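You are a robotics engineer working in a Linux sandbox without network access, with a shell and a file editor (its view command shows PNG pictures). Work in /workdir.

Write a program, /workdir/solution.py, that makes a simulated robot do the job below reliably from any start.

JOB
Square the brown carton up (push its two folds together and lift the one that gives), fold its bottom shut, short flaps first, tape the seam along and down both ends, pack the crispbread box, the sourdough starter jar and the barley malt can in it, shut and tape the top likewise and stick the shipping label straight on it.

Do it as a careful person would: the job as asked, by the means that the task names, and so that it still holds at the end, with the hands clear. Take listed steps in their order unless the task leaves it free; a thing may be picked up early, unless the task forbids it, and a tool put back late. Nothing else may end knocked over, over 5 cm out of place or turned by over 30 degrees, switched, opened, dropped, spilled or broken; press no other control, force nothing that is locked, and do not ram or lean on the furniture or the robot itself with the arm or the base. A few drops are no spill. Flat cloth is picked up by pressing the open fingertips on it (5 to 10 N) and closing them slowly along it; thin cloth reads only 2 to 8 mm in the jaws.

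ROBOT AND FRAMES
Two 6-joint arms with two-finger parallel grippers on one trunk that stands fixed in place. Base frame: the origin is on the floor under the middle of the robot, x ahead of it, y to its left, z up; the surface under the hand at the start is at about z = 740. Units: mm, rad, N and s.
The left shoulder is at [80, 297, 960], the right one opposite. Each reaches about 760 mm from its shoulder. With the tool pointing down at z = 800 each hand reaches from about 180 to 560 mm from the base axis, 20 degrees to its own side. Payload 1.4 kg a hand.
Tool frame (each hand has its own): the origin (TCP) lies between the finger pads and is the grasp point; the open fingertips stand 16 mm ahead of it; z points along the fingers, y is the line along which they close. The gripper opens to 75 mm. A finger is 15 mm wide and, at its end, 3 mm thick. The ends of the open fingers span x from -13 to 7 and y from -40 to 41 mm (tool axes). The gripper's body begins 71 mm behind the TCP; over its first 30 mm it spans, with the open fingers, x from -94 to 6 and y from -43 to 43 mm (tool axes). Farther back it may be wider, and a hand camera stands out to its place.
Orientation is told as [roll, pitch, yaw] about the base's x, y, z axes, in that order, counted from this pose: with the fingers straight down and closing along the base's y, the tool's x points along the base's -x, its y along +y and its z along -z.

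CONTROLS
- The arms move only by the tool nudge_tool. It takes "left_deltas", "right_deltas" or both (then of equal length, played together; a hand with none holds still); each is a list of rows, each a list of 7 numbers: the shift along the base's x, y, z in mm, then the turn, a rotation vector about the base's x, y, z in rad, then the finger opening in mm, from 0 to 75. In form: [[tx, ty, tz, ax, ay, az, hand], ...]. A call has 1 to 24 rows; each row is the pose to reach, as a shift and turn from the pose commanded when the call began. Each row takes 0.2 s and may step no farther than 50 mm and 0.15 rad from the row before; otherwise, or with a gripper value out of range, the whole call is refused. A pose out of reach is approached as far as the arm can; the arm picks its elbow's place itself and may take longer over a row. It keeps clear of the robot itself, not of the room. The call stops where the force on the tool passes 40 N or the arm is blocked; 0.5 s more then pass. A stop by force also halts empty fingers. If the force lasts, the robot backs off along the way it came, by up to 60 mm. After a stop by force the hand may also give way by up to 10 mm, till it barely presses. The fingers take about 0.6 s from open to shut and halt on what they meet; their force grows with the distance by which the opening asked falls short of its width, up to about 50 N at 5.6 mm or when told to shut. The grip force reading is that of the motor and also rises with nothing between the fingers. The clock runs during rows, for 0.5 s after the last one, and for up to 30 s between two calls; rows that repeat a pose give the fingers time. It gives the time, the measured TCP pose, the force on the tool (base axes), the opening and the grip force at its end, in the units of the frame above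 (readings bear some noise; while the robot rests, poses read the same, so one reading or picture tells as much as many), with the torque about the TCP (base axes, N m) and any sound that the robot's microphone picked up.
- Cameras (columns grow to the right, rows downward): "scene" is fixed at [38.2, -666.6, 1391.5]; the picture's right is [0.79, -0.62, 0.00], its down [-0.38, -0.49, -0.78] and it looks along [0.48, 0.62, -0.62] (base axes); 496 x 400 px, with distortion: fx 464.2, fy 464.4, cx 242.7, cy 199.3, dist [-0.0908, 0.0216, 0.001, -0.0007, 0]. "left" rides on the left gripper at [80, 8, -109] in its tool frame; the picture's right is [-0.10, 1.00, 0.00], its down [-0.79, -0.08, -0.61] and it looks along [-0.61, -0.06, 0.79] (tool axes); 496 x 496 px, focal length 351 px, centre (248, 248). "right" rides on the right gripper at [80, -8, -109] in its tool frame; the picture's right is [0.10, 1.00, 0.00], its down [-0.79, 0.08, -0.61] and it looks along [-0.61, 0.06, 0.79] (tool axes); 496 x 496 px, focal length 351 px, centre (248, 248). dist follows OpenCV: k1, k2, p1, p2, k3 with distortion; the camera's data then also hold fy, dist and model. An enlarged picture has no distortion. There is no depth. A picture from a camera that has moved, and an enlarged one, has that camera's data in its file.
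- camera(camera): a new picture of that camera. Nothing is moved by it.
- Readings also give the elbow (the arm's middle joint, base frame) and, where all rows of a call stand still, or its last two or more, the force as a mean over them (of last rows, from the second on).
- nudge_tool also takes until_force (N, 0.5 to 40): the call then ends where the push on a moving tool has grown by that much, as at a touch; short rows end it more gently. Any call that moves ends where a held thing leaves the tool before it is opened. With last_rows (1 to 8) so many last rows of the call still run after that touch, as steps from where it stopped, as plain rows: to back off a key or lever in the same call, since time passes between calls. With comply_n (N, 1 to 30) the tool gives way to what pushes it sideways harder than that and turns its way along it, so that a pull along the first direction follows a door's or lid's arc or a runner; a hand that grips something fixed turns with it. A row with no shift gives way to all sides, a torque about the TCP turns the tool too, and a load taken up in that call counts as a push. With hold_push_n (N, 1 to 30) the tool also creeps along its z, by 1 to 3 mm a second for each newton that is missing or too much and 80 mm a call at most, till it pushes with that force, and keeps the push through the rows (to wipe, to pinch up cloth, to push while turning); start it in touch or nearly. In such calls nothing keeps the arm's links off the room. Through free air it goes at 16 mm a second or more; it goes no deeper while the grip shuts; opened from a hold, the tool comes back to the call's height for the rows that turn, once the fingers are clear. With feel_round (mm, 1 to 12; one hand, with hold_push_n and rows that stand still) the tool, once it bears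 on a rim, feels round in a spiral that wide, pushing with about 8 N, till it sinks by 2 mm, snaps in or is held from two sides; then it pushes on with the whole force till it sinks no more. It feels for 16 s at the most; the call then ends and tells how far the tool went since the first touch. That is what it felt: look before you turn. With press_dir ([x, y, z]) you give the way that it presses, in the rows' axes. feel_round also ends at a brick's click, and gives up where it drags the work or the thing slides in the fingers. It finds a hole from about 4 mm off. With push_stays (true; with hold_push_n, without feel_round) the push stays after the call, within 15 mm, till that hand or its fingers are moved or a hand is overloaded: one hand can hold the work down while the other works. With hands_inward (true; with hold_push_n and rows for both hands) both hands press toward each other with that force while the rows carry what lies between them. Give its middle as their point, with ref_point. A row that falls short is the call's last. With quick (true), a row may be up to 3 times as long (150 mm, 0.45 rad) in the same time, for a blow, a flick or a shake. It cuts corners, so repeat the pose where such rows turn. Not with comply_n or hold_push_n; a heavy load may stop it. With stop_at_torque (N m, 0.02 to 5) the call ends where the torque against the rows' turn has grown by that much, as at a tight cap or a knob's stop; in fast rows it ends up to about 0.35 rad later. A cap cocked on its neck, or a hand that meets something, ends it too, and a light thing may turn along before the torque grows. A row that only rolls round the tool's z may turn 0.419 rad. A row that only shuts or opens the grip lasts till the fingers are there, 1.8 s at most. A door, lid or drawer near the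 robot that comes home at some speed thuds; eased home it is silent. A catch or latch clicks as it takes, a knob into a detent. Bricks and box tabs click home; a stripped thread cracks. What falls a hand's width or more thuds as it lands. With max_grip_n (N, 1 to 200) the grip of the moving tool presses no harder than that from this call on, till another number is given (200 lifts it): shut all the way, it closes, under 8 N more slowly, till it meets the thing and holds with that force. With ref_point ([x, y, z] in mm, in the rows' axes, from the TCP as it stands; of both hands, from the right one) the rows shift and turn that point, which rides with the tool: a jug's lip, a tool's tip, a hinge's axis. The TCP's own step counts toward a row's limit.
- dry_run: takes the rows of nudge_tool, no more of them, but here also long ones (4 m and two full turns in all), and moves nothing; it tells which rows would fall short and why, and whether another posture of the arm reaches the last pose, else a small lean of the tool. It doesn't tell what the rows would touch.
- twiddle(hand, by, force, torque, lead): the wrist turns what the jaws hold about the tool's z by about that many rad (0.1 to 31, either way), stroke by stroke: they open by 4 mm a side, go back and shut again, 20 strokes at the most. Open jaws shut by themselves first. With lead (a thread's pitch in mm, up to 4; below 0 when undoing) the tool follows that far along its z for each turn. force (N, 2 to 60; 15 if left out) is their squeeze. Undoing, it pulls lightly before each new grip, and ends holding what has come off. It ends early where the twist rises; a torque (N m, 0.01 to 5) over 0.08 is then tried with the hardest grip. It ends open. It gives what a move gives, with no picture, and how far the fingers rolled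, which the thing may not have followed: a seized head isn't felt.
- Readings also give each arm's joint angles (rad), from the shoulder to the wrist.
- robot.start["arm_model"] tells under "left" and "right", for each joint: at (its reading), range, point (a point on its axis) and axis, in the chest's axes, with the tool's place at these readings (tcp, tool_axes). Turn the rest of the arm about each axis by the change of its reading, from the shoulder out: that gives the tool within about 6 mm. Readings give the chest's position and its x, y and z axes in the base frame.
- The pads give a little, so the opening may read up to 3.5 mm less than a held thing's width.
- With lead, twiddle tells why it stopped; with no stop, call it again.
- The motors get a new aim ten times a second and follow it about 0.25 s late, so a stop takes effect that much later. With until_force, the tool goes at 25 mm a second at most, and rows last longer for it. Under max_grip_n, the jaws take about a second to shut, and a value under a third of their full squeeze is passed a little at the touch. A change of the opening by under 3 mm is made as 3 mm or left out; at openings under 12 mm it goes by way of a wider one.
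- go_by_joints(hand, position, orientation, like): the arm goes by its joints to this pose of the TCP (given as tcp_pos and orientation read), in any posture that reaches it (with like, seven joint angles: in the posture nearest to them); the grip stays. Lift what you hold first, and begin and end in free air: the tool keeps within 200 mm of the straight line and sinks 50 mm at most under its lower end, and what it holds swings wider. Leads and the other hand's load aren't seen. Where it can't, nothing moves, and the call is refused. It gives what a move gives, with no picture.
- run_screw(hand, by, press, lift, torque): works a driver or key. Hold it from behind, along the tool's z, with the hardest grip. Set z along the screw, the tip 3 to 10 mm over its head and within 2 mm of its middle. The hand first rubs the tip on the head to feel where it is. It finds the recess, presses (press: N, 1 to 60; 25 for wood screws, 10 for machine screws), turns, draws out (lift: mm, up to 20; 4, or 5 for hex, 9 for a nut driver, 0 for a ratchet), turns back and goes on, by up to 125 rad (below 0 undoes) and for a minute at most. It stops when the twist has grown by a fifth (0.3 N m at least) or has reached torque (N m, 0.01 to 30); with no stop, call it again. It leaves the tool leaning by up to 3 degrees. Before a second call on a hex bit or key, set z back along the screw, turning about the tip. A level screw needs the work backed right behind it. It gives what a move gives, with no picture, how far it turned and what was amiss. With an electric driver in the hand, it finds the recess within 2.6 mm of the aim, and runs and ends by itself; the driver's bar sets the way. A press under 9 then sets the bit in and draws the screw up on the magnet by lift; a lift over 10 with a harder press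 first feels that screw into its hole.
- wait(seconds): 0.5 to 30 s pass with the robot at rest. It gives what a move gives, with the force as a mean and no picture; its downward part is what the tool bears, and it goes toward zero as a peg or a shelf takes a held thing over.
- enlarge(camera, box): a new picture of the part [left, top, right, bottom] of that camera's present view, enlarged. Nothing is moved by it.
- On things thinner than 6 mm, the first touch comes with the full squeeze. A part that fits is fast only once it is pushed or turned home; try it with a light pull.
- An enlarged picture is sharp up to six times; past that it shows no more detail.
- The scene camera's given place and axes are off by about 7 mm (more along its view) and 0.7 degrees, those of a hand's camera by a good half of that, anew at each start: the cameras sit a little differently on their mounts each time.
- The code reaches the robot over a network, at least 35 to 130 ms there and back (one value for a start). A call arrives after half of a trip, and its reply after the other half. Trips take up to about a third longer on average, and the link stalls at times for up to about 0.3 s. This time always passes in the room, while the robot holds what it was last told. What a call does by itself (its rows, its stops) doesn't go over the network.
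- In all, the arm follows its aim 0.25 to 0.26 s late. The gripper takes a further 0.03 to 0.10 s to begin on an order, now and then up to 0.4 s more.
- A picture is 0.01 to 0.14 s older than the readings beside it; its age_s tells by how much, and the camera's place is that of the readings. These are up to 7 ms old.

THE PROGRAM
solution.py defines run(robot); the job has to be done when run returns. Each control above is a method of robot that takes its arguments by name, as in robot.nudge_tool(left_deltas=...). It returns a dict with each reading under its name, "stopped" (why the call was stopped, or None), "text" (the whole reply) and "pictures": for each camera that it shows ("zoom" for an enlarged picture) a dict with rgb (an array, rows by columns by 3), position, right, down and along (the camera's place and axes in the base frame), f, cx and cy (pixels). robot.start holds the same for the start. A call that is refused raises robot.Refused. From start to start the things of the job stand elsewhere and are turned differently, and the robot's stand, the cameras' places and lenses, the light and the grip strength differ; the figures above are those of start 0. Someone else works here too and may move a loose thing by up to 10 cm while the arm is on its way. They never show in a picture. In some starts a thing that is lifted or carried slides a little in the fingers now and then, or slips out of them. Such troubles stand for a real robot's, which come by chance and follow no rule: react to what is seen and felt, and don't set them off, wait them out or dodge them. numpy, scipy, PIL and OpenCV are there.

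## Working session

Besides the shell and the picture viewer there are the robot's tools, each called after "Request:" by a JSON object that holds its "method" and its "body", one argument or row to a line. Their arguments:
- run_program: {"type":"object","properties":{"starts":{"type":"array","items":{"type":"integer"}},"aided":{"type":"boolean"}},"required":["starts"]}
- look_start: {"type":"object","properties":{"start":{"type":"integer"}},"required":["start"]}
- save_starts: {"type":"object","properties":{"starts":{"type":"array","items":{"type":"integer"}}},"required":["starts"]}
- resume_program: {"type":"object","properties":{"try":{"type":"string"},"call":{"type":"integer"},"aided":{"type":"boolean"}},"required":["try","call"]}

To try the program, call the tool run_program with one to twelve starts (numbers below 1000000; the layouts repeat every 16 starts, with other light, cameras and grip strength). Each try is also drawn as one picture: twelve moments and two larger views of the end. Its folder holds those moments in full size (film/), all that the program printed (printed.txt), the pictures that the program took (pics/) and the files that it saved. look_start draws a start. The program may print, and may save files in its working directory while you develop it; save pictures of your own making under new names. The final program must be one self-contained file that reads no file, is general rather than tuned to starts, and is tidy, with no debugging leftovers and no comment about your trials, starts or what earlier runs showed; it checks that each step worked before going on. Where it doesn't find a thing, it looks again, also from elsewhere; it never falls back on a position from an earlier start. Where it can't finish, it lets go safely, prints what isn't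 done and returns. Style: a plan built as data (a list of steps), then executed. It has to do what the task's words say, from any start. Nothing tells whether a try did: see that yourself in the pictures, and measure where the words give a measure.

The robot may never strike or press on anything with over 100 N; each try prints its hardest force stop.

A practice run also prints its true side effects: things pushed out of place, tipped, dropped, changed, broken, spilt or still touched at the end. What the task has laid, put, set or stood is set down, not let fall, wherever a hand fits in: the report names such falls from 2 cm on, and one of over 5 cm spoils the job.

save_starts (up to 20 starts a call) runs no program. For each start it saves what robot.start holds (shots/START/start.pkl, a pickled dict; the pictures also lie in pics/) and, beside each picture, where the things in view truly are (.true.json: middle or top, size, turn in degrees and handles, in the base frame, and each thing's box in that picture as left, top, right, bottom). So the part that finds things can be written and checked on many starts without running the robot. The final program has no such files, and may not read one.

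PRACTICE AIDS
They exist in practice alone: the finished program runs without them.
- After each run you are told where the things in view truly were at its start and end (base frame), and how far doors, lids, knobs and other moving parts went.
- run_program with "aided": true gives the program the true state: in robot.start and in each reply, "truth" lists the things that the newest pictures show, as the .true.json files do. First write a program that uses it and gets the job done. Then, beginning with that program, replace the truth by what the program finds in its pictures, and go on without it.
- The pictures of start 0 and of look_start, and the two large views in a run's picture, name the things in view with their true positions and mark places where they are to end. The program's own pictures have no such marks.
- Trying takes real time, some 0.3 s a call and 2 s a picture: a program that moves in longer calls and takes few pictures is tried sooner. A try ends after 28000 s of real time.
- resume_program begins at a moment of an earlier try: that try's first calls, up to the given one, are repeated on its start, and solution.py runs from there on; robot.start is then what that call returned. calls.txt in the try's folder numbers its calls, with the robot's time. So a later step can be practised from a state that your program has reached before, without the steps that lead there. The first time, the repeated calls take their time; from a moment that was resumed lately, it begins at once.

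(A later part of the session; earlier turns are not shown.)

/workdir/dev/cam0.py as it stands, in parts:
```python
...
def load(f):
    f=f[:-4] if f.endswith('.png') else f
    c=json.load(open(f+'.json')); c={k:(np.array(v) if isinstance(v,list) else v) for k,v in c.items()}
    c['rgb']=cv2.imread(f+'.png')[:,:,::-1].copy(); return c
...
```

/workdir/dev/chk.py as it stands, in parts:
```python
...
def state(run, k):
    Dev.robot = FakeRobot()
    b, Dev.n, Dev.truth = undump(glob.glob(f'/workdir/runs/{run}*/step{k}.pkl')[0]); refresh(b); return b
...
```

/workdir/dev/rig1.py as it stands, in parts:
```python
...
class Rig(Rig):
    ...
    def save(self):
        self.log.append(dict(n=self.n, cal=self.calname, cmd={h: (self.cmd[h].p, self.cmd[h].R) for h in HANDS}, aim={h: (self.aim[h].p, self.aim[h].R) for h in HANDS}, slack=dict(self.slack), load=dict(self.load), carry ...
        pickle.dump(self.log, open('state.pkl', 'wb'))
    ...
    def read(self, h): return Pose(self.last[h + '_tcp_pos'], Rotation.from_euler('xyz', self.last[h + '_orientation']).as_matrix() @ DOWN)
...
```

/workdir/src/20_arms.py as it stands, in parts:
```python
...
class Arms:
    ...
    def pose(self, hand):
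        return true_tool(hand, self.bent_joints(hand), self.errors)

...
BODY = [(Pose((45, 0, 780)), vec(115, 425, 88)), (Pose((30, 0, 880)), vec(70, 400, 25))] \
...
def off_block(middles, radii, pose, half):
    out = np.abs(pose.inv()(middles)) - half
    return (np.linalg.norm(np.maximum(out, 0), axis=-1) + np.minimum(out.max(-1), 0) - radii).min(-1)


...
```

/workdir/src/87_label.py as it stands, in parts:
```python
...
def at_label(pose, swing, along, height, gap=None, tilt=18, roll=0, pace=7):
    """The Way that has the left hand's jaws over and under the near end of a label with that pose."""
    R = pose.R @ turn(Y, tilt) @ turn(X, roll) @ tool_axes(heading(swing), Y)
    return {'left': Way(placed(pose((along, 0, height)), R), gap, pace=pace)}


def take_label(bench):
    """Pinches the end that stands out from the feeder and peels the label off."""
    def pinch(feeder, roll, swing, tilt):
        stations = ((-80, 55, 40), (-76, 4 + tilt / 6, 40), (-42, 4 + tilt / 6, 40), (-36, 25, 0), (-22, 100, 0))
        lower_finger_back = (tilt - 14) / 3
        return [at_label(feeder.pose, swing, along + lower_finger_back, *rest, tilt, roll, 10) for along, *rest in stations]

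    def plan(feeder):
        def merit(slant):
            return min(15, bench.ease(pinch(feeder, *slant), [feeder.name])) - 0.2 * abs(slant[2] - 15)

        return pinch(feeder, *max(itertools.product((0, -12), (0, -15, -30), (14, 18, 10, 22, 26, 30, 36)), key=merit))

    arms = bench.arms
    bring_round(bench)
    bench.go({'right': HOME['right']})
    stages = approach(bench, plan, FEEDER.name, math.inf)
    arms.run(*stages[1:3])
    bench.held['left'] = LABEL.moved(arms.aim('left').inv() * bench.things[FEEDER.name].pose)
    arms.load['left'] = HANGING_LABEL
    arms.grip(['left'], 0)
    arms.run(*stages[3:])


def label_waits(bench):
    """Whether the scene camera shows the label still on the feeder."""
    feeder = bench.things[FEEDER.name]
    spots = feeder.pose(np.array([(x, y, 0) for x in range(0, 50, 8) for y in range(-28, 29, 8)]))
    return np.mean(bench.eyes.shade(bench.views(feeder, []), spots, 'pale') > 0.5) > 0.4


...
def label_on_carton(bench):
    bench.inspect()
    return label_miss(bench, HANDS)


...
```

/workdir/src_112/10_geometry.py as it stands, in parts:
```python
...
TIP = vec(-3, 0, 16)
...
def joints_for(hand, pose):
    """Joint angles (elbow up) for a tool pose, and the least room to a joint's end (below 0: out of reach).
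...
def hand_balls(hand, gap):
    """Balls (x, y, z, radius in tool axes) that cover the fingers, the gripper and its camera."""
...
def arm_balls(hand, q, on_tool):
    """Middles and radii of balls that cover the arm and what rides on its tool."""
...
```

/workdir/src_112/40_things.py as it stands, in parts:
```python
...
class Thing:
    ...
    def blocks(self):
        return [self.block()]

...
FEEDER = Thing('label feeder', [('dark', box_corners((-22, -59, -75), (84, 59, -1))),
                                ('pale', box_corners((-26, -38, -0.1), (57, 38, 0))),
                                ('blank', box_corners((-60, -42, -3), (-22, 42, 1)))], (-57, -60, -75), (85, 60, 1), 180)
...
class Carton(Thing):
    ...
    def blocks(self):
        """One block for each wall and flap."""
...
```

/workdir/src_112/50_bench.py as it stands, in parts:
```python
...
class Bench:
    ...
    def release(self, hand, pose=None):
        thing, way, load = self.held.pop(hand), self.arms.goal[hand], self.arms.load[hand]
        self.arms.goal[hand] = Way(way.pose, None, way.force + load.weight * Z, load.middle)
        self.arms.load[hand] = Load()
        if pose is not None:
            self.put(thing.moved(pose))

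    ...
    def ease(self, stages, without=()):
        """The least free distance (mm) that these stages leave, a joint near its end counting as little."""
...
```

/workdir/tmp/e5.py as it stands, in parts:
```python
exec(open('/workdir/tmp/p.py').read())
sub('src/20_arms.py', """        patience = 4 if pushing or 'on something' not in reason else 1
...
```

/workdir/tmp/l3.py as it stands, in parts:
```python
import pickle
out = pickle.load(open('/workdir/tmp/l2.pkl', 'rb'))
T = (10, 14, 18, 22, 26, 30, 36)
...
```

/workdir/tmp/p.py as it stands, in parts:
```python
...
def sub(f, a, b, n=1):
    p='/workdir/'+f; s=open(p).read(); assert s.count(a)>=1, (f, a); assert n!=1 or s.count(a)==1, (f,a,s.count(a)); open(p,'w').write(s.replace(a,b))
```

```bash
cd /workdir; cat > tmp/l4.py <<'E'
exec(open('/workdir/dev/chk.py').read())
b = state('121_start127', 21)
f = b.things[FEEDER.name]
def pinch(feeder, roll, swing, tilt):
    stations = ((-80, 55, 40), (-76, 4 + tilt / 6, 40), (-42, 4 + tilt / 6, 40), (-36, 25, 0), (-22, 100, 0))
    back = (tilt - 14) / 3
    return [at_label(feeder.pose, swing, along + back, *rest, tilt, roll, 10) for along, *rest in stations]
for sl in ((-12,-15,14),(0,0,18)):
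    w = pinch(f, *sl)[2]['left']; q, room = joints_for('left', w.pose)
    print(sl, 'q', q.round(2), 'room', room, 'tip', w.pose(TIP).round())
    m, r = arm_balls('left', q, hand_balls('left', 40)); print(np.column_stack([m, r]).round().astype(int).tolist())
    print([round(float(off_block(m, r, *k))) for k in b.blocks([f.name])], [round(float(off_block(m[:-14], r[:-14], *k))) for k in BODY])
print(FEEDER.low, FEEDER.high if hasattr(FEEDER,'high') else '')
E
python3 tmp/l4.py; grep -n "FEEDER" src/40_things.py; grep -n "def hand_balls" -A22 src/10_geometry.py;  grep -n "def arm_balls" -A18 src/10_geometry.py
```

```text
(-12, -15, 14) q [-0.6  0.8  2.4 -1.3  0.6 -1.6] room 0.24795528228271357 tip [507. 451. 821.]
[[509, 456, 841, 5], [492, 458, 844, 10], [472, 463, 848, 15], [449, 482, 861, 14], [439, 447, 865, 18], [422, 429, 880, 12], [498, 449, 803, 5], [482, 452, 808, 10], [463, 457, 814, 15], [435, 473, 810, 14], [427, 440, 823, 18], [407, 419, 825, 12], [382, 422, 834, 19], [389, 426, 859, 19], [396, 431, 884, 19], [394, 452, 826, 19], [401, 456, 851, 19], [408, 460, 875, 19], [405, 481, 817, 19], [412, 486, 842, 19], [419, 490, 867, 19], [371, 469, 857, 33], [349, 479, 861, 33], [330, 488, 865, 33], [419, 587, 831, 19], [399, 563, 839, 9], [380, 539, 845, 9], [124, 345, 1014, 48], [152, 364, 1045, 48], [180, 384, 1076, 48], [208, 403, 1107, 48], [236, 423, 1138, 48], [241, 426, 1104, 42], [246, 430, 1068, 42], [252, 434, 1032, 42], [257, 437, 997, 42], [262, 441, 961, 42], [267, 445, 926, 42], [272, 448, 890, 42], [301, 468, 878, 40], [341, 496, 903, 33], [348, 501, 929, 33]]
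[66, 22, 832, 232, 272, 285, 275, 274, 288, 278, 422, 359, 350, 359, 342, 331, 650] [98, 63, -46, 535]
(0, 0, 18) q [-0.5  0.7  2.5 -1.3  1.  -1.8] room 0.2614753964375063 tip [509. 451. 822.]
[[511, 450, 842, 5], [494, 448, 847, 10], [474, 447, 852, 15], [449, 458, 870, 14], [445, 422, 864, 18], [434, 397, 874, 12], [499, 452, 804, 5], [482, 450, 810, 10], [463, 449, 818, 15], [432, 460, 819, 14], [432, 424, 822, 18], [416, 400, 819, 12], [392, 395, 829, 19], [400, 394, 854, 19], [408, 393, 879, 19], [397, 428, 829, 19], [405, 426, 854, 19], [413, 425, 879, 19], [403, 460, 829, 19], [411, 459, 854, 19], [419, 458, 879, 19], [374, 431, 864, 33], [351, 435, 872, 33], [331, 439, 878, 33], [398, 558, 872, 19], [383, 530, 873, 9], [370, 502, 872, 9], [125, 333, 1019, 48], [153, 348, 1053, 48], [181, 362, 1087, 48], [208, 376, 1121, 48], [236, 390, 1155, 48], [241, 392, 1120, 42], [245, 395, 1085, 42], [250, 397, 1049, 42], [255, 400, 1013, 42], [260, 402, 978, 42], [265, 405, 942, 42], [270, 407, 906, 42], [300, 423, 892, 40], [344, 446, 915, 33], [354, 450, 941, 33]]
[69, 50, 821, 233, 242, 263, 244, 245, 266, 248, 392, 337, 319, 342, 315, 304, 621] [103, 68, -45, 523]
[-57. -60. -75.] [85. 60.  1.]
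87:FEEDER = Thing('label feeder', [('dark', box_corners((-22, -59, -75), (84, 59, -1))),
229:def hand_balls(hand, gap):
230-    """Balls (x, y, z, radius in tool axes) that cover the fingers, the gripper and its camera."""
231-    s = SIDE[hand]
232-    finger = ((-3, 12, 5, 0), (-8, -5, 10, -1), (-12, -25, 15, -2), (-6, -56, 14, 7), (-42, -52, 18, 2), (-68, -62, 12, 9))
233-    balls = [(x, k * (gap / 2 + out), z, r) for k in (1, -1) for x, z, r, out in finger]
234-    balls += [(x, y, -87, 19) for x in (-77, -44, -11) for y in (-26, 0, 26)]
235-    balls += [(-44, 0, z, 33) for z in (-120, -145, -166)]
236-    return np.array(balls + [(85, 8 * s, -120, 19), (55, 6 * s, -130, 9), (25, 3 * s, -138, 9)], float)
237-
238-
239-def arm_balls(hand, q, on_tool):
240-    """Middles and radii of balls that cover the arm and what rides on its tool."""
241-    places, axes, tcp, tool = arm_chain(hand, q)
242-    middles = [tcp[..., None, :] + on_tool[:, :3] @ np.swapaxes(tool, -1, -2)]
243-    radii = [on_tool[:, 3]]
244-    for first, shares, radius in ((1, np.linspace(0.3, 1, 5), 48), (2, np.linspace(0.14, 1, 7), 42), (3, vec(0.5), 40)):
245-        start, end = places[..., first, None, :], places[..., first + 1, None, :]
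246-        middles.append(start + shares[:, None] * (end - start))
247-        radii.append(np.full(len(shares), radius))
248-    middles.append(places[..., 4, None, :] + SIDE[hand] * vec(40, 68)[:, None] * axes[..., 4, None, :])
249-    return np.concatenate(middles, -2), np.concatenate(radii + [vec(33, 33)])
239:def arm_balls(hand, q, on_tool):
240-    """Middles and radii of balls that cover the arm and what rides on its tool."""
241-    places, axes, tcp, tool = arm_chain(hand, q)
242-    middles = [tcp[..., None, :] + on_tool[:, :3] @ np.swapaxes(tool, -1, -2)]
243-    radii = [on_tool[:, 3]]
244-    for first, shares, radius in ((1, np.linspace(0.3, 1, 5), 48), (2, np.linspace(0.14, 1, 7), 42), (3, vec(0.5), 40)):
245-        start, end = places[..., first, None, :], places[..., first + 1, None, :]
246-        middles.append(start + shares[:, None] * (end - start))
247-        radii.append(np.full(len(shares), radius))
248-    middles.append(places[..., 4, None, :] + SIDE[hand] * vec(40, 68)[:, None] * axes[..., 4, None, :])
249-    return np.concatenate(middles, -2), np.concatenate(radii + [vec(33, 33)])
```

```bash
cd /workdir; rm -f tmp/a.png; python3 - <<'E'
from PIL import Image
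fs = ['563_left','564_zoom','565_zoom','587_left']
ims = [Image.open(f'/workdir/runs/121_start127/pics/{f}.png').convert('RGB').resize((500,500)) for f in fs]
W = Image.new('RGB', (1000,1000))
for i, im in enumerate(ims): W.paste(im, ((i%2)*500, (i//2)*500))
W.save('/workdir/tmp/a.png')
E
ls runs/121_start127/film
```

```text
00_0s.png
01_42s.png
02_71s.png
03_111s.png
04_167s.png
05_243s.png
06_305s.png
07_422s.png
08_583s.png
09_769s.png
10_857s.png
11_989s.png
```

View /workdir/tmp/a.png

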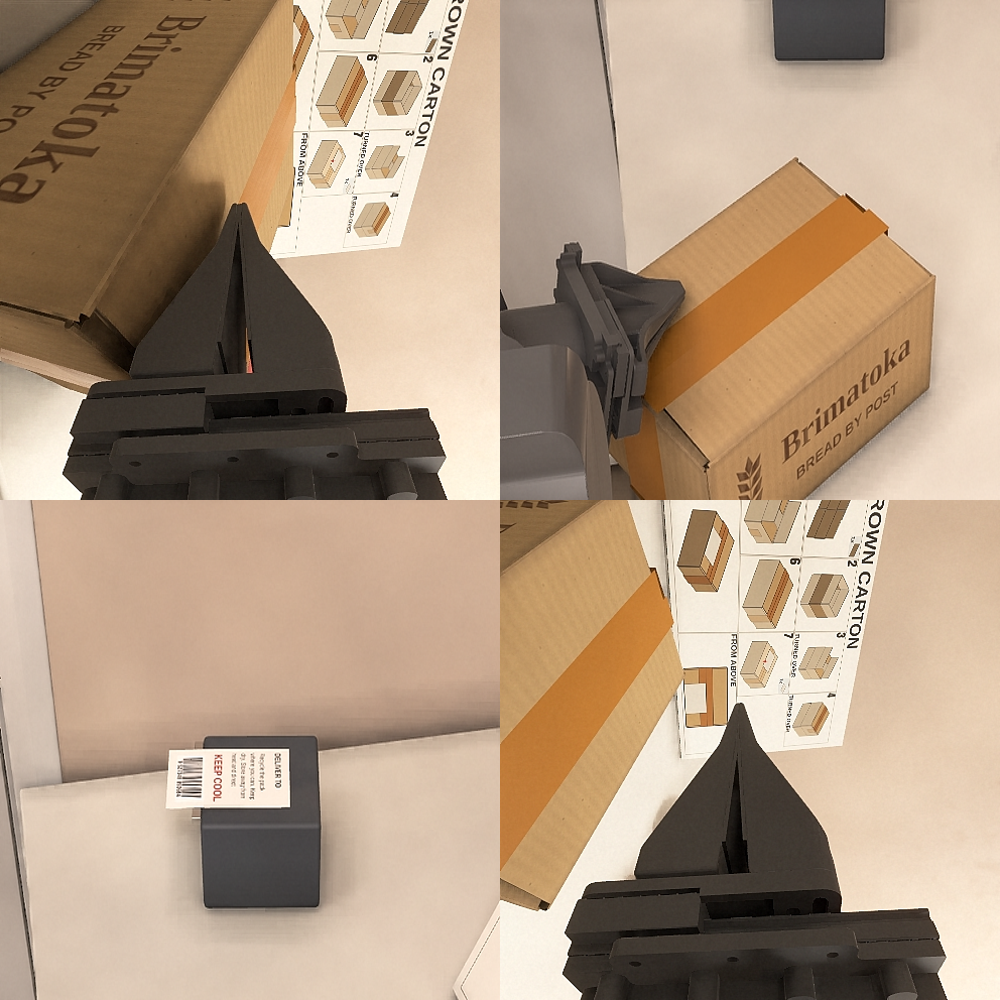

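```bash
cd /workdir; grep -n "awkward" src/*.py; python3 - <<'E'
exec(open('/workdir/tmp/p.py').read())
sub('src/87_label.py', """            return min(15, bench.ease(pinch(feeder, *slant), [feeder.name])) - 0.2 * abs(slant[2] - 15)

        return pinch(feeder, *max(itertools.product((0, -12), (0, -15, -30), (14, 18, 10, 22, 26, 30, 36)), key=merit))
""", """            roll, swing, tilt = slant
            return min(20, bench.ease(pinch(feeder, *slant), [feeder.name])) - 0.2 * abs(tilt - 18) + 0.1 * (roll + swing)

        return pinch(feeder, *max(itertools.product((0, -12), (0, -15, -30), (14, 18, 22, 26, 30, 36)), key=merit))
""")
sub('src/87_label.py', """    arms = bench.arms
    if 'left' not in bench.held:
        if not label_waits(bench) and label_on_carton(bench):
""", """    arms, waiting = bench.arms, label_waits(bench)
    if waiting and 'left' in bench.held:
        bench.release('left')
    if 'left' not in bench.held:
        if not waiting and label_on_carton(bench):
""")
import pickle
out = pickle.load(open('/workdir/tmp/l2.pkl', 'rb'))
order = [(r, s, t) for r in (0, -12) for s in (0, -15, -30) for t in (14, 18, 22, 26, 30, 36)]
for lay, tab in out.items():
    new = max(order, key=lambda k: min(20, tab[k]) - 0.2 * abs(k[2] - 18) + 0.1 * (k[0] + k[1]))
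    print(lay, new, round(tab[new]))
E
awk '/== step 2 /,/== step 4 /' runs/121_start120/log.txt | cut -c1-230
```

```text
src/50_bench.py:31:        self.held, self.homes, self.lost, self.packed, self.awkward = {}, {}, {}, set(), set()
src/85_pack.py:69:        if not moves_left or good.upright and good.name not in bench.awkward and grip_ease(bench, hand, good, grip) > 0:
src/85_pack.py:71:        bench.awkward.discard(good.name)
src/85_pack.py:73:    bench.awkward.add(good.name)
src/85_pack.py:75:    bench.awkward.discard(good.name)
0 (0, 0, 22) 34
1 (0, 0, 22) 36
2 (0, 0, 18) 23
3 (0, 0, 18) 22
4 (0, 0, 26) 20
5 (0, 0, 26) 30
6 (0, 0, 26) 33
7 (0, -15, 18) 11
8 (0, 0, 22) 24
9 (0, 0, 22) 24
10 (0, 0, 18) 25
11 (-12, 0, 22) 8
12 (0, 0, 22) 23
13 (-12, 0, 22) -12
14 (0, 0, 18) 27
15 (0, 0, 18) 25
== step 2 after call 71 clock 99.4 real 190 lay the carton ready
[75] see carton [457.6 33.8 746.1] yaw -50.7 fold 2 flaps [[0, 0, 0, 0], [0, 0, 0, 0]] | err [0.5 0.2 -0.5] 0.4deg fold 2  m=0.98 moved 2
[76]  l tip=[401.8 105.9 914.5] e=[-0.7 -2.9 4.6] eR=[-0.6 -0.2 -0.5] F=[0.5 0.6 -1.5] gap=0.0
[76]  r tip=[398.3 -66.5 890.0] e=[0.7 0.9 -1.4] eR=[-0.0 0.1 0.4] F=[6.2 3.4 0.3] gap=0.0
[80] see carton [457.2 34.2 746.1] yaw -50.7 fold 2 flaps [[0, 0, 0, 0], [0, 0, 0, 0]] | err [0.1 0.5 -0.5] 0.5deg fold 2  m=0.97 moved 1
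[81]  l tip=[312.5 181.5 753.6] e=[-3.7 2.1 -0.3] eR=[0.5 0.7 0.4] F=[0.5 -0.7 3.5] gap=0.0
[81]  r tip=[569.6 -133.9 754.6] e=[-1.8 -1.2 0.5] eR=[0.3 0.2 -0.3] F=[-9.4 -3.1 1.7] gap=0.0
[82]  l tip=[318.9 178.0 755.5] e=[2.4 -1.1 1.4] eR=[-0.3 -0.6 -0.5] F=[-3.5 0.8 0.6] gap=0.0
[82]  r tip=[574.5 -131.8 755.4] e=[2.9 0.9 1.4] eR=[-0.1 -0.6 0.1] F=[-9.6 -3.1 1.0] gap=0.0
[83]  l tip=[319.0 178.8 754.7] e=[2.5 -0.4 0.6] eR=[-0.2 -0.4 -0.1] F=[-3.8 0.7 1.1] gap=0.0
[83]  r tip=[568.2 -133.6 750.5] e=[-3.0 -0.7 -3.3] eR=[-0.5 0.8 0.3] F=[9.2 1.4 -3.4] gap=0.0
[86]  l tip=[438.3 248.8 802.0] e=[5.3 -4.2 -0.2] eR=[-1.6 -1.1 -0.4] F=[0.2 -1.0 -1.9] gap=0.0
[86]  r tip=[436.9 -150.0 803.9] e=[3.9 3.3 1.8] eR=[0.5 -0.7 0.5] F=[-0.8 0.2 -2.1] gap=0.0
[90] see carton [450.2 48.7 746.1] yaw -89.2 fold 2 flaps [[0, 0, 0, 0], [0, 0, 0, 0]] | err [-0.3 0.8 -0.5] 0.3deg fold 2  m=1.00 moved 1
== step 3 after call 90 clock 126.3 real 229 square the carton up
[91]  l tip=[393.4 123.7 910.5] e=[-1.1 1.0 0.7] eR=[0.3 0.3 -0.4] F=[1.9 -0.6 -1.9] gap=0.0
[91]  r tip=[395.2 -53.2 892.1] e=[1.0 1.2 0.6] eR=[0.1 0.1 0.4] F=[4.3 3.3 0.9] gap=39.9
[95] see carton [450.2 48.8 746.1] yaw -89.2 fold 2 flaps [[0, 0, 0, 0], [0, 0, 0, 0]] | err [-0.3 0.9 -0.5] 0.4deg fold 2  m=0.94 moved 0
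[96]  l tip=[448.1 241.2 748.0] e=[0.5 -0.5 0.9] eR=[-0.3 0.0 0.2] F=[0.6 1.0 2.5] gap=0.0
[96]  r tip=[450.7 -129.2 760.8] e=[-0.4 -0.3 1.4] eR=[0.3 0.2 -0.2] F=[1.1 -1.1 1.8] gap=39.9
[97]  l tip=[446.2 231.4 741.9] e=[-1.4 -3.2 -0.1] eR=[-0.3 0.2 -0.2] F=[1.3 5.5 2.7] gap=0.0
[97]  r tip=[452.0 -117.4 762.3] e=[1.0 1.5 2.8] eR=[0.1 -0.3 0.3] F=[-5.5 -6.3 1.2] gap=40.6
[101]  l tip=[445.6 229.4 741.1] e=[-2.0 -5.3 -0.8] eR=[0.1 0.3 -0.4] F=[2.1 21.2 3.6] gap=0.0
[101]  r tip=[455.0 -114.5 761.4] e=[3.7 4.4 1.9] eR=[-0.3 -1.3 0.4] F=[-3.7 -21.3 1.7] gap=41.6
[102]  l tip=[428.5 154.4 774.2] e=[-17.9 -76.4 29.4] eR=[-17.2 3.4 -3.6] F=[-0.6 -0.9 1.9] gap=0.0
[102]  r tip=[433.0 -26.0 851.2] e=[-16.4 77.8 40.7] eR=[17.4 0.4 7.5] F=[0.5 0.0 -2.8] gap=39.9
[108]  l tip=[448.9 323.7 915.8] e=[2.2 -0.7 5.5] eR=[-1.4 -0.9 -0.0] F=[1.7 -0.4 -2.2] gap=0.0
[108]  r tip=[454.3 33.8 958.4] e=[4.9 2.9 2.7] eR=[0.9 -1.5 0.2] F=[-7.1 -3.3 -1.7] gap=39.9
[112] see carton [450.1 -8.6 746.7] yaw -88.2 fold 2 flaps [[0, 0, 0, 0], [0, 0, 0, 0]] | err [0.1 0.5 0.0] 0.5deg fold 2  m=1.00 moved 148
TROUBLE 3 Trouble('the carton is not square') square_up:1769
[112]  true [450.0 -9.1 746.6] ex[   4 -100    0] ey[100   4   0] yaw -87.7 fold 2 
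Could not square the carton up: the carton is not square.
== recover after call 112
[113]  l tip=[383.9 185.3 984.6] e=[0.2 -0.2 0.0] eR=[0.0 -0.1 -0.2] F=[2.9 -0.8 -0.2] gap=74.9
[114]  l tip=[371.4 198.6 1076.6] e=[2.4 -1.5 0.6] eR=[-0.2 -0.7 -0.1] F=[-4.9 -0.5 -5.2] gap=74.9
[115]  r tip=[403.6 11.6 962.7] e=[-0.2 0.1 -0.5] eR=[-0.0 -0.1 0.4] F=[1.3 0.5 -0.3] gap=74.9
[116]  r tip=[393.4 -15.4 1049.2] e=[1.1 0.6 -1.1] eR=[0.3 -0.5 0.2] F=[-5.3 -1.9 -4.8] gap=74.9
[120] see carton [450.2 -8.6 746.6] yaw -88.2 fold 2 flaps [[0, 0, 0, 0], [0, 0, 0, 0]] | err [0.2 0.5 -0.0] 0.5deg fold 2  m=0.98 moved 0
   recovered; held {} packed set()
== step 2 after call 120 clock 186.5 real 310 lay the carton ready
[121]  l tip=[402.4 69.4 911.7] e=[0.2 0.3 1.3] eR=[-0.3 -0.1 0.2] F=[-0.6 1.1 2.8] gap=74.9
[121]  r tip=[385.7 -108.2 892.2] e=[0.5 -0.6 0.2] eR=[0.0 0.0 0.4] F=[4.7 2.9 0.2] gap=74.9
[124] see carton [450.1 -8.6 746.6] yaw -88.2 fold 2 flaps [[0, 0, 0, 0], [0, 0, 0, 0]] | err [0.1 0.5 -0.1] 0.5deg fold 2  m=0.98 moved 0
[125]  l tip=[402.3 69.4 908.5] e=[0.1 0.2 -1.8] eR=[-0.0 0.3 0.1] F=[-2.4 1.5 1.0] gap=0.0
[125]  r tip=[385.9 -108.0 891.9] e=[0.7 -0.5 -0.1] eR=[0.2 0.0 0.4] F=[3.1 1.5 -0.8] gap=0.0
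[129] see carton [449.5 -7.8 746.3] yaw -88.1 fold 2 flaps [[0, 0, 0, 0], [0, 0, 0, 0]] | err [-0.5 1.3 -0.3] 0.4deg fold 2  m=0.98 moved 1
[130]  l tip=[430.9 194.0 753.9] e=[-2.1 0.7 -0.1] eR=[-0.2 0.5 0.3] F=[-0.1 -0.8 2.6] gap=0.0
[130]  r tip=[445.9 -208.9 758.4] e=[-0.9 0.6 4.4] eR=[0.3 0.3 -0.6] F=[0.1 0.2 2.3] gap=0.0
[131]  l tip=[433.2 192.7 753.9] e=[-0.1 -0.6 -0.1] eR=[0.2 -0.3 0.2] F=[-5.3 1.5 2.2] gap=0.0
[131]  r tip=[449.0 -209.4 754.0] e=[2.1 0.1 -0.0] eR=[0.1 -0.3 -0.2] F=[-1.5 0.9 3.3] gap=0.0
[132]  r tip=[447.3 -210.0 752.7] e=[0.4 -0.5 -1.4] eR=[0.0 -0.2 0.1] F=[0.2 0.8 3.4] gap=0.0
[134]  l tip=[442.2 247.6 802.0] e=[1.6 -5.4 -0.2] eR=[-1.6 -0.5 -0.6] F=[-0.6 -1.5 -3.5] gap=0.0
[134]  r tip=[441.4 -153.7 797.8] e=[0.9 -0.3 -4.2] eR=[0.3 0.0 0.7] F=[0.4 0.7 -2.8] gap=0.0
[138] see carton [454.1 45.8 746.8] yaw -89.3 fold 2 flaps [[0, 0, 0, 0], [0, 0, 0, 0]] | err [-0.4 -0.2 0.1] 0.5deg fold 2  m=0.99 moved 6
   least room step 2 0.06 l J4
== step 3 after call 138 clock 208.9 real 352 square the carton up
[139]  l tip=[397.2 122.4 912.6] e=[2.5 -0.3 2.6] eR=[0.2 -0.4 -0.1] F=[0.5 -1.4 -2.2] gap=0.0
[139]  r tip=[394.1 -53.4 890.6] e=[-0.1 1.1 -1.1] eR=[-0.1 0.1 0.2] F=[5.1 3.3 1.1] gap=39.9
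[143] see carton [453.8 46.4 746.3] yaw -89.3 fold 2 flaps [[0, 0, 0, 0], [0, 0, 0, 0]] | err [-0.7 0.4 -0.3] 0.5deg fold 2  m=0.94 moved 1
[144]  l tip=[452.0 238.9 748.4] e=[0.4 -0.3 1.3] eR=[-0.3 -0.2 0.1] F=[0.8 0.5 3.1] gap=0.0
[144]  r tip=[453.5 -131.0 760.3] e=[-0.9 0.3 0.9] eR=[0.3 0.3 -0.1] F=[-0.3 -1.7 1.6] gap=39.9
[145]  l tip=[449.3 228.8 742.3] e=[-2.2 -3.4 0.3] eR=[-0.3 0.0 -0.2] F=[1.2 6.0 2.7] gap=0.0
[145]  r tip=[454.5 -119.6 760.5] e=[0.1 1.7 1.0] eR=[0.1 -0.1 -0.0] F=[-4.8 -7.1 1.7] gap=40.6
[149]  l tip=[448.4 226.9 741.3] e=[-3.1 -5.4 -0.6] eR=[0.2 0.3 -0.5] F=[0.3 19.7 3.2] gap=0.0
[149]  r tip=[456.1 -116.8 760.5] e=[1.6 4.6 1.0] eR=[-0.3 -0.8 0.2] F=[-4.7 -19.8 2.0] gap=41.6
[150]  l tip=[433.8 151.9 775.9] e=[-16.5 -76.5 31.1] eR=[-17.3 3.0 -3.8] F=[0.4 0.0 1.6] gap=0.0
[150]  r tip=[434.5 -27.6 849.5] e=[-18.2 78.6 39.0] eR=[17.6 0.7 7.7] F=[-0.7 0.2 -2.8] gap=39.9
[156]  l tip=[452.2 319.1 916.5] e=[1.4 -2.9 6.2] eR=[-1.3 -1.1 -0.1] F=[0.3 -0.5 -1.7] gap=0.0
[156]  r tip=[456.6 31.1 955.6] e=[3.8 2.7 0.1] eR=[0.6 -1.2 0.3] F=[-5.9 -2.4 -2.0] gap=39.9
[160] see carton [453.5 -13.0 746.6] yaw -89.3 fold 2 flaps [[0, 0, 0, 0], [0, 0, 0, 0]] | err [-0.0 0.1 -0.0] 0.5deg fold 2  m=1.00 moved 150
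TROUBLE 3 Trouble('the carton is not square') square_up:1769
[160]  true [453.5 -13.1 746.6] ex[   2 -100    0] ey[100   2   0] yaw -88.9 fold 2 
Could not square the carton up: the carton is not square.
== recover after call 160
[161]  l tip=[388.9 183.4 983.5] e=[0.4 0.1 -0.1] eR=[0.0 -0.2 -0.1] F=[0.5 0.8 -3.2] gap=74.9
[162]  l tip=[374.6 196.5 1076.2] e=[0.7 -1.0 1.1] eR=[-0.3 -0.7 -0.3] F=[-5.4 0.3 -4.8] gap=74.9
[163]  r tip=[406.0 9.4 962.2] e=[-0.2 -0.9 -1.6] eR=[-0.3 0.0 0.1] F=[-4.6 -3.0 -3.5] gap=74.9
[164]  r tip=[395.7 -14.3 1048.7] e=[1.1 2.7 -2.2] eR=[0.3 -0.2 0.2] F=[-4.4 -2.4 -4.2] gap=74.9
[168] see carton [453.5 -12.9 746.5] yaw -89.4 fold 2 flaps [[0, 0, 0, 0], [0, 0, 0, 0]] | err [0.0 0.2 -0.2] 0.5deg fold 2  m=0.98 moved 0
   recovered; held {} packed set()
== step 2 after call 168 clock 270.7 real 422 lay the carton ready
[169]  l tip=[406.6 65.5 909.6] e=[0.8 0.4 -0.5] eR=[0.1 -0.2 0.1] F=[0.8 -0.1 1.9] gap=74.9
[169]  r tip=[387.7 -110.8 890.9] e=[0.2 0.3 -0.9] eR=[0.1 -0.1 0.4] F=[4.9 2.0 1.4] gap=74.9
[172] see carton [453.5 -12.9 746.5] yaw -89.4 fold 2 flaps [[0, 0, 0, 0], [0, 0, 0, 0]] | err [-0.0 0.2 -0.2] 0.5deg fold 2  m=0.98 moved 0
[173]  l tip=[406.6 65.3 907.4] e=[0.9 0.2 -2.7] eR=[0.2 0.1 0.2] F=[-1.1 1.7 1.3] gap=0.0
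[173]  r tip=[387.8 -111.1 890.6] e=[0.3 0.0 -1.2] eR=[0.1 -0.0 0.4] F=[3.6 2.8 1.1] gap=0.0
[177] see carton [453.2 -12.4 746.5] yaw -89.2 fold 2 flaps [[0, 0, 0, 0], [0, 0, 0, 0]] | err [-0.3 0.7 -0.2] 0.4deg fold 2  m=0.98 moved 1
[178]  l tip=[435.1 189.5 754.3] e=[-2.2 0.5 0.3] eR=[-0.2 0.4 0.3] F=[0.5 -0.6 3.0] gap=0.0
[178]  r tip=[439.1 -215.2 753.9] e=[-3.4 -1.1 0.0] eR=[-0.0 0.7 -0.6] F=[0.7 0.0 2.0] gap=0.0
[179]  l tip=[441.2 189.5 754.4] e=[3.7 0.5 0.3] eR=[0.1 -0.6 -0.4] F=[-3.9 1.1 2.7] gap=0.0
[179]  r tip=[444.7 -215.5 753.5] e=[2.0 -1.5 -0.6] eR=[-0.1 -0.4 0.2] F=[-5.8 0.7 2.5] gap=0.0
[180]  l tip=[437.9 189.7 754.4] e=[0.6 0.7 0.5] eR=[0.2 0.1 0.2] F=[5.5 -1.1 -2.0] gap=0.0
[180]  r tip=[442.1 -214.3 752.9] e=[-0.6 -0.3 -1.1] eR=[-0.0 0.0 -0.3] F=[4.5 -0.5 -2.4] gap=0.0
[182]  l tip=[437.5 247.4 801.4] e=[0.7 -5.6 -0.7] eR=[-1.6 -0.3 -0.4] F=[0.0 -0.5 -3.5] gap=0.0
[182]  r tip=[437.4 -151.5 800.9] e=[0.6 1.9 -1.2] eR=[0.5 -0.4 0.3] F=[-0.6 0.7 -2.5] gap=0.0
[186] see carton [451.9 48.3 746.6] yaw -89.5 fold 2 flaps [[0, 0, 0, 0], [0, 0, 0, 0]] | err [-0.4 0.3 0.0] 0.1deg fold 2  m=0.99 moved 3
   least room step 2 0.06 l J4
== step 3 after call 186 clock 292.7 real 452 square the carton up
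[187]  l tip=[394.4 122.9 911.1] e=[-0.2 0.2 1.0] eR=[0.3 -0.1 -0.1] F=[1.0 -0.5 -2.7] gap=0.0
[187]  r tip=[394.1 -54.4 891.9] e=[-0.1 0.1 0.1] eR=[0.0 -0.0 0.3] F=[4.6 1.7 -0.1] gap=39.9
[191] see carton [451.4 48.6 746.3] yaw -89.5 fold 2 flaps [[0, 0, 0, 0], [0, 0, 0, 0]] | err [-0.8 0.6 -0.3] 0.1deg fold 2  m=0.95 moved 1
[192]  l tip=[451.7 242.2 748.4] e=[1.9 0.8 1.4] eR=[-0.1 -0.1 0.0] F=[0.2 0.9 3.0] gap=0.0
[192]  r tip=[449.8 -129.0 759.3] e=[-1.7 0.2 -0.1] eR=[0.3 0.5 -0.3] F=[-0.3 -1.0 2.1] gap=39.9
[193]  l tip=[447.0 231.3 742.4] e=[-2.8 -3.1 0.4] eR=[-0.3 0.4 -0.3] F=[1.8 6.6 2.7] gap=0.0
[193]  r tip=[452.2 -117.0 760.7] e=[0.6 2.2 1.2] eR=[-0.0 -0.4 -0.2] F=[-4.1 -7.2 2.1] gap=40.6
[197]  l tip=[446.0 229.2 741.4] e=[-3.7 -5.3 -0.6] eR=[0.1 0.6 -0.5] F=[-0.7 20.4 2.6] gap=0.0
[197]  r tip=[453.0 -114.8 759.9] e=[1.4 4.5 0.5] eR=[-0.4 -0.8 0.1] F=[-5.0 -20.8 1.5] gap=41.6
[198]  l tip=[445.7 229.5 741.4] e=[-4.0 -5.0 -0.6] eR=[-0.1 0.8 0.0] F=[-1.4 16.5 1.1] gap=0.0
[198]  r tip=[458.4 -97.1 830.5] e=[6.6 10.2 22.4] eR=[4.0 -1.8 0.0] F=[-2.4 -17.8 3.5] gap=40.9
[204]  l tip=[449.0 327.0 913.7] e=[-0.2 2.5 3.6] eR=[-0.1 -0.7 0.2] F=[-0.1 -0.5 -2.6] gap=0.0
[204]  r tip=[453.1 34.1 955.5] e=[2.8 3.3 -0.1] eR=[1.0 -0.9 0.5] F=[-7.2 -2.4 -1.2] gap=39.9
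[208] see carton [458.9 98.0 818.5] yaw -87.8 fold 88 flaps [[0, 0, 0, 0], [0, 0, 0, 0]] | err [0.0 0.6 0.2] 0.6deg fold 88  m=0.93 moved 24
== step 4 after call 208 clock 339.9 real 516 stand the carton bottom up
```

```bash
cd /workdir; cat src/70_carton.py
```

```text
# ---------------------------------------------------------------- squaring the carton up

HALF_OPEN = 15.0


def leaning(arms, hand, point, yaw, side, lean=8):
    """Tool axes that lean forward as far as it takes to reach a point with the fingertips."""
    while lean < 45 and arms.room(hand, placed(point, down(yaw, lean, side))) < 0.25:
        lean += 2
    return down(yaw, lean, side)


def lies_ready(carton, site):
    return abs(wrap(carton.pose.yaw + 90)) < 7 and norm((carton.pose.p - site)[:2]) < 18


def flat_shift(arms, carton, site):
    """Stages in which two fingertips take the flat carton by opposite edges toward the site, and its track."""
    askew = wrap(carton.pose.yaw + 90)
    if abs(askew) <= 45:
        across, angle = -185 * X, -askew
    else:
        across = max((125.6 * Y, -125.6 * Y, 185 * X, -185 * X), key=lambda v: (carton.pose.R @ unit(v))[1])
        slant = wrap(bearing(carton.pose.R @ across) - 90)
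        angle = float(np.clip(math.copysign(36, askew) - askew, -54 - slant, 54 - slant))
    toward_robot = np.cross(Z, unit(across)) * np.clip(carton.pose.p[0] - 440, 0, 38)
    there = Pose(level(site, carton.pose.p[2]), carton.pose.R)
    poses = [carton.pose, carton.pose.toward(there, 0.5), there] + [there.turned(Z, angle * k / 4) for k in range(1, 5)]

    def stage(pose, out, height, force, pace):
        ways = {}
        for hand, s in SIDE.items():
            inward = -s * pose.R @ unit(across)
            point = level(pose(s * across + toward_robot) - (2.5 + out) * inward, TABLE + 2 + height)
            R = leaning(arms, hand, point, 0.6 * wrap(bearing(pose.R @ across) - 90), -12 * s)
            at_low_fold = s * across[0] < 0 and not height
            ways[hand] = Way(placed(point, R), 0, force * inward - 1.3 * at_low_fold * Z, pace=pace)
        return ways

    return [stage(poses[0], 14, 50, 0, 30), stage(poses[0], 14, 12, 0, 15), stage(poses[0], 12, 0, 0, 5),
            *[stage(pose, 0, 0, 5, 5 if pose is poses[0] else 9) for pose in poses],
            stage(poses[-1], 10, 2, 0, 5), stage(poses[-1], 16, 60, 0, 15)], [carton.moved(pose) for pose in poses]


def approach(bench, plan, name='carton', leeway=35.0):
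    """Brings the hands to the first stage of a plan made for a thing, and makes sure that it is still there."""
    for _ in range(4):
        thing = bench.things[name]
        stages = plan(thing)
        if any(Router(bench.arms, []).clearance(hand, joints_for(hand, way.pose)[0], gap=way.gap) < -8
               for stage in stages for hand, way in stage.items()):
            raise Trouble(f'the {name} is too near the robot')
        bench.go(stages[0])
        cameras = [hand for hand in stages[0] if not bench.arms.load[hand].weight]
        shift, angle = bench.look(thing, cameras).pose.gap_to(thing.pose)
        if shift + 100 * angle > leeway:
            break
        if shift + 100 * angle < 12:
            return plan(bench.things[name])
    raise Trouble(f'the {name} does not stay put')


def lay_ready(bench):
    """Slides the flat carton to the site, with a fold toward each hand."""
    for _ in range(6):
        if bench.inspect().fold > HALF_OPEN or lies_ready(bench.carton, bench.flat_site):
            return
        stages = approach(bench, lambda carton: flat_shift(bench.arms, carton, bench.flat_site)[0])
        bench.arms.run(*stages[:2])
        bench.arms.settle(*HANDS)
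        bench.arms.run(*stages[2:])
        bench.put(flat_shift(bench.arms, bench.carton, bench.flat_site)[1][-1])
    raise Trouble('the flat carton does not come round')


HOOK_GAP = 40.0
LOWER_TIP, UPPER_TIP = TIP - HOOK_GAP / 2 * Y, TIP + HOOK_GAP / 2 * Y


def squaring(carton, height=9.5):
    """Stages: the left fingertips stop one fold, the right ones push the other at that height, lift it and bend it over."""
    along, middle = heading(carton.pose.yaw), level(carton.sheared(0).pose.p, TABLE)
    lean = 8 + (carton.fold > HALF_OPEN) * float(np.clip((middle[0] - 450) / 4, 0, 20))
    axes = {hand: down(carton.pose.yaw + 90, lean, -30 * s) for hand, s in SIDE.items()}

    def stop(out, above, force=0.0, pace=5):
        push = force * along - (1.5 * Z if force else 0)
        return Way(placed(middle - (186 + out) * along + above * Z, axes['left']), 0, push, pace=pace)

    def prise(out, above, force=0.0, pace=4, rest=0):
        point = middle + (185 + out) * along + (height + above) * Z
        return Way(placed(point, axes['right'], LOWER_TIP), HOOK_GAP, -force * along, LOWER_TIP, pace, rest)

    def bend(fold, push=0.0, seat=0.0, above=0.0, pace=6, rest=0):
        wall = cos(fold) * along + sin(fold) * Z
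        point = middle + 38 * along + WIDE * wall + (CARD + 2 + above) * Z
        return Way(placed(point, axes['right'], LOWER_TIP), HOOK_GAP, -push * along - seat * wall, LOWER_TIP, pace, rest)

    stages = [{'left': stop(10, 50), 'right': prise(16, 40)}, {'left': stop(8, 14, pace=15), 'right': prise(14, 10, pace=15)},
              {'left': stop(7, 7), 'right': prise(10, 0, rest=1)}, {'left': stop(2, 2), 'right': prise(3, 0)},
              {'left': stop(0, 2, 6), 'right': prise(0, 0, 6, rest=2)},
              {'left': stop(0, 2, 22), 'right': prise(0, 0, 22, rest=1)},
              {'left': stop(0, 2, 22), 'right': prise(-4, 25, 22, 3)},
              {'left': stop(0, 2, 18), 'right': prise(-11, 48, 18, 4, rest=1)}]
    if carton.fold > HALF_OPEN:
        stages = [{'left': stop(10, 50), 'right': bend(carton.fold, above=45)},
                  {'left': stop(7, 7), 'right': bend(carton.fold, above=10)}, {'left': stop(2, 2), 'right': bend(carton.fold)}]
    stages += [{'left': stop(0, 2, push + seat * cos(fold)), 'right': bend(fold, push, seat)} for fold, push, seat in
               ((35, 6, 7), (48, 5, 6), (60, 4.5, 6), (75, 4, 6), (90, 4, 6), (102, 4, 7)) if fold > carton.fold]
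    stages += [{'left': stop(25, 20, pace=10)}, {'left': stop(70, 90, pace=30)}, {'left': stop(90, 170, pace=30)}]
    stages += [{'right': bend(fold, 5.5, 7, rest=3 * (fold > 145))} for fold in (114, 126, 137, 147)]
    stages += [{'right': bend(fold, 0.5, 3, pace=5)} for fold in (136, 125, 113, 102, 92)]
    stages += [{'right': bend(91, above=above, pace=pace)} for above, pace in ((10, 4), (50, 20))]
    return stages


def prise_open(bench):
    """Pushes the folds together till the right one comes up, and gives the stages that follow."""
    arms, height = bench.arms, 9.5

    def span():
        return norm(arms.tip('left') - arms.pose('right')(LOWER_TIP))

    for _ in range(5):
        stages = approach(bench, lambda carton: squaring(carton, height))
        arms.run(*stages[1:3])
        arms.settle('right')
        arms.run(*stages[3:5])
        if span() < 362:
            height -= 2
        else:
            arms.run(stages[5])
            pushed = span()
            arms.run(*stages[6:8])
            if span() < pushed - 2:
                return stages[8:]
            height += 1.5
        arms.run(*stages[4:2:-1], stages[1])
    raise Trouble('the carton does not open')


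def is_square(carton):
    return abs(carton.fold - 90) < 15


def square_up(bench):
    if bench.carton.standing:
        return
    if not is_square(bench.carton):
        bench.arms.run(*(approach(bench, squaring)[1:] if bench.carton.fold > HALF_OPEN else prise_open(bench)))
        bench.inspect(bench.carton.sheared(88).doubting(fold=15))
    if not is_square(bench.carton):
        raise Trouble('the carton is not square')


# ---------------------------------------------------------------- turning it over and round

SEAM = 32.0
# A lying carton has no folded flaps to brace it: a harder squeeze (N) would shear it.
GENTLE = 5.0
# Its folds give most easily the way they came, so one fingertip presses this much (mm) below mid-height and one above.
SKEW = 2.0


def squeezing(half, point, line, lean, squeeze=0.0, weight=0.0, out=0.0, pace=12, rest=0, roll=0, skew=0.0):
    """The stage that has closed fingertips on two walls, `half` to either side of a point on the bearing `line`.

    Rolled fingertips touch with one corner each, so that the carton swings freely between them.
    """
    local, reach = TIP + roll / 2 * X, (half + out) * heading(line) + skew * Z
    return {hand: Way(placed(point + s * reach, down(line - 90, lean, -35 * s) @ turn(Z, -roll * s), local),
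                      0, -s * squeeze * heading(line) - weight * Z, local, pace, rest) for hand, s in SIDE.items()}


def leftward(direction):
    """The bearing of a line, taken toward the robot's left."""
    return 90 + wrap(bearing(direction) - 90, 180)


def hold_on(carton):
    """The bearing of the line on which two fingertips take the carton, and half its width there."""
    axis, width = (X, LONG) if abs(carton.pose.R[2, 2]) > 0.7 else (Z, WIDE)
    return leftward(carton.pose.R @ axis), width / 2 + CARD


def tumbling(carton, goal):
    """Stages that tip the carton over away from the robot till it stands, and the carton after each quarter turn.

    Closed fingertips press two walls near the end that is to come up, and the carton swings between them.
    They keep off the creases, which are slippery.
    """
    squeeze = 8.5 if carton.standing else GENTLE
    (across, half), quarters = hold_on(carton), 1 + carton.standing
    stage, depth = functools.partial(squeezing, half), (LONG + WIDE) / 2 + 2 * CARD - half
    turned = [carton.posed(Pose(goal, carton.pose.turned(heading(across), 90 * k).turned(Z, 90 - across).R))
              for k in range(quarters, 0, -1)]
    offset = math.copysign(45 if carton.standing else 27, turned[0].pose.R[2, 1]) * Y
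    start, end = carton.pose(offset), turned[0].pose(offset)
    high = TABLE + math.hypot(depth, end[2] - TABLE) + 22
    hold = {} if carton.standing else dict(roll=14, skew=math.copysign(SKEW, carton.pose.R[1, 0]))
    stages = [stage(start + 15 * Z, across, 42, out=32, **hold), stage(start, across, 42, out=12, **hold),
              stage(start, across, 42, squeeze, pace=4, rest=2, **hold)]
    if carton.standing:
        stages += [stage(level(start, high), across, 42, squeeze, pace=8), stage(level(end, high), 90, 42, squeeze, pace=8),
                   stage(level(end, high), 90, 6, squeeze)]
    else:
        stages += [stage(start + 50 * Z, across, 30, squeeze, pace=8, **hold),
                   stage(level(start, high), across, 8, squeeze, pace=8, rest=4, roll=14)]
    stage = functools.partial(stage, line=90, lean=6, roll=14)
    return stages + [stage(level(end, high), squeeze=squeeze, pace=6, rest=8), stage(end + 6 * Z, squeeze=squeeze, pace=5),
                     stage(end, squeeze=squeeze, weight=1.5, pace=3, rest=1), stage(end, out=8, pace=4),
                     stage(end + 5 * Z, out=35)], turned


def tumble(bench, end_up):
    """Tips the carton over in the air and sets it down with that end up."""
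    def is_over():
        return bench.carton.standing and bench.carton.upper_end == end_up

    if not is_over():
        bring_round(bench)
        goal = level(vec(max(455.0, bench.edge + (110 if hold_on(bench.carton)[1] > 100 else 135)), 0), TABLE)
        stages = approach(bench, lambda carton: tumbling(carton, goal)[0])
        landed, *bench.landings = *tumbling(bench.carton, goal)[1], bench.carton
        bench.arms.run(*stages[1:])
        bench.inspect(landed.doubting(fold=5))
    if not is_over():
        raise Trouble('the carton has not gone over')
    bench.landings = []


def sliding(carton, goal, lean):
    """Stages in which closed fingertips take the carton by two walls and slide it to the goal pose."""
    def stage(pose, squeeze=0.0, out=0.0, above=0.0, pace=9):
        line, half = hold_on(carton.moved(pose))
        return squeezing(half, pose.p + (15 * carton.standing + above) * Z, line, lean, squeeze, 0, out, pace)

    press = 6 if carton.standing else GENTLE
    return [stage(carton.pose, out=32, above=15), stage(carton.pose, out=12), stage(carton.pose, press, pace=4),
            *[stage(carton.pose.toward(goal, share), press) for share in (0.25, 0.5, 0.75, 1)],
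            stage(goal, out=8, pace=4), stage(goal, out=35, above=5)]


def swivelling(carton, goal, hand, wall, shift, yaw, lean):
    """Stages in which a hand takes a standing long flap by its edge and slides the carton to the goal pose."""
    hinge = carton.hinge(carton.upper_end, wall)
    grip = Pose(hinge((0, shift, FLAP - 12)), down(bearing(hinge.R[:, 1]) + yaw, lean))
    poses = [carton.pose.toward(goal, share) * carton.pose.inv() * grip for share in (0.25, 0.5, 0.75, 1)]
    ways = [Way(backed_off(grip), 50), Way(grip, 50, pace=12, rest=1), Way(grip, 0, rest=5)]
    ways += [Way(pose.shifted(2 * Z), 0, pace=12) for pose in poses]
    return [{hand: way} for way in ways + [Way(poses[-1], 0, rest=1), Way(poses[-1], 50, rest=4), Way(backed_off(poses[-1]), 50)]]


def site_for(bench, seam):
    """The carton's pose at the site; lying, it has an end toward the robot."""
    carton, seam = bench.carton, seam * bench.carton.standing
    R = turn(Z, wrap(seam + 90 - hold_on(carton)[0], 180)) @ carton.pose.R
    return Pose(level(bench.site + 40 * cos(seam) * Y, carton.pose.p[2]), R)


def at_site(bench, seam=SEAM):
    goal, exact = site_for(bench, seam), bench.carton.standing and seam == SEAM
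    shift = (bench.carton.pose.p - goal.p) * (1, 1 if bench.carton.standing else 0.25, 0)
    return norm(shift) < (25 if exact else 35) and bench.carton.pose.gap_to(goal)[1] < (0.11 if exact else 0.22)


def bring_round(bench, seam=SEAM):
    """Brings the carton to the site, with its long walls on the bearing `seam`, unless it is there."""
    for _ in range(4):
        if at_site(bench, seam):
            return
        carton, goal = bench.carton, site_for(bench, seam)
        can_pinch = carton.standing and carton.upper_flaps[LONG_WALLS].max() < 20
        if can_pinch and max(abs(hold_on(carton)[0] - 90), seam) > 50:
            hand, *hold = max(itertools.product(HANDS, LONG_WALLS, (-70, -35, 0, 35, 70), (0, 180), (15, 28, 42)), key=lambda choice: min(
                40.0, bench.ease(swivelling(carton, goal, *choice), ['carton'])) - 0.03 * abs(choice[2]))
            bench.go({OTHER[hand]: HOME[OTHER[hand]]})
            stages = approach(bench, lambda seen: swivelling(seen, goal, hand, *hold))
        else:
            lean = max((30, 20, 42, 10), key=lambda slant: min(25.0, bench.ease(sliding(carton, goal, slant), ['carton'])))
            stages = approach(bench, lambda seen: sliding(seen, goal, lean))
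        bench.arms.run(*stages[1:])
        bench.inspect(bench.carton.moved(goal).doubting(fold=5))
    raise Trouble('the carton does not come round')
```

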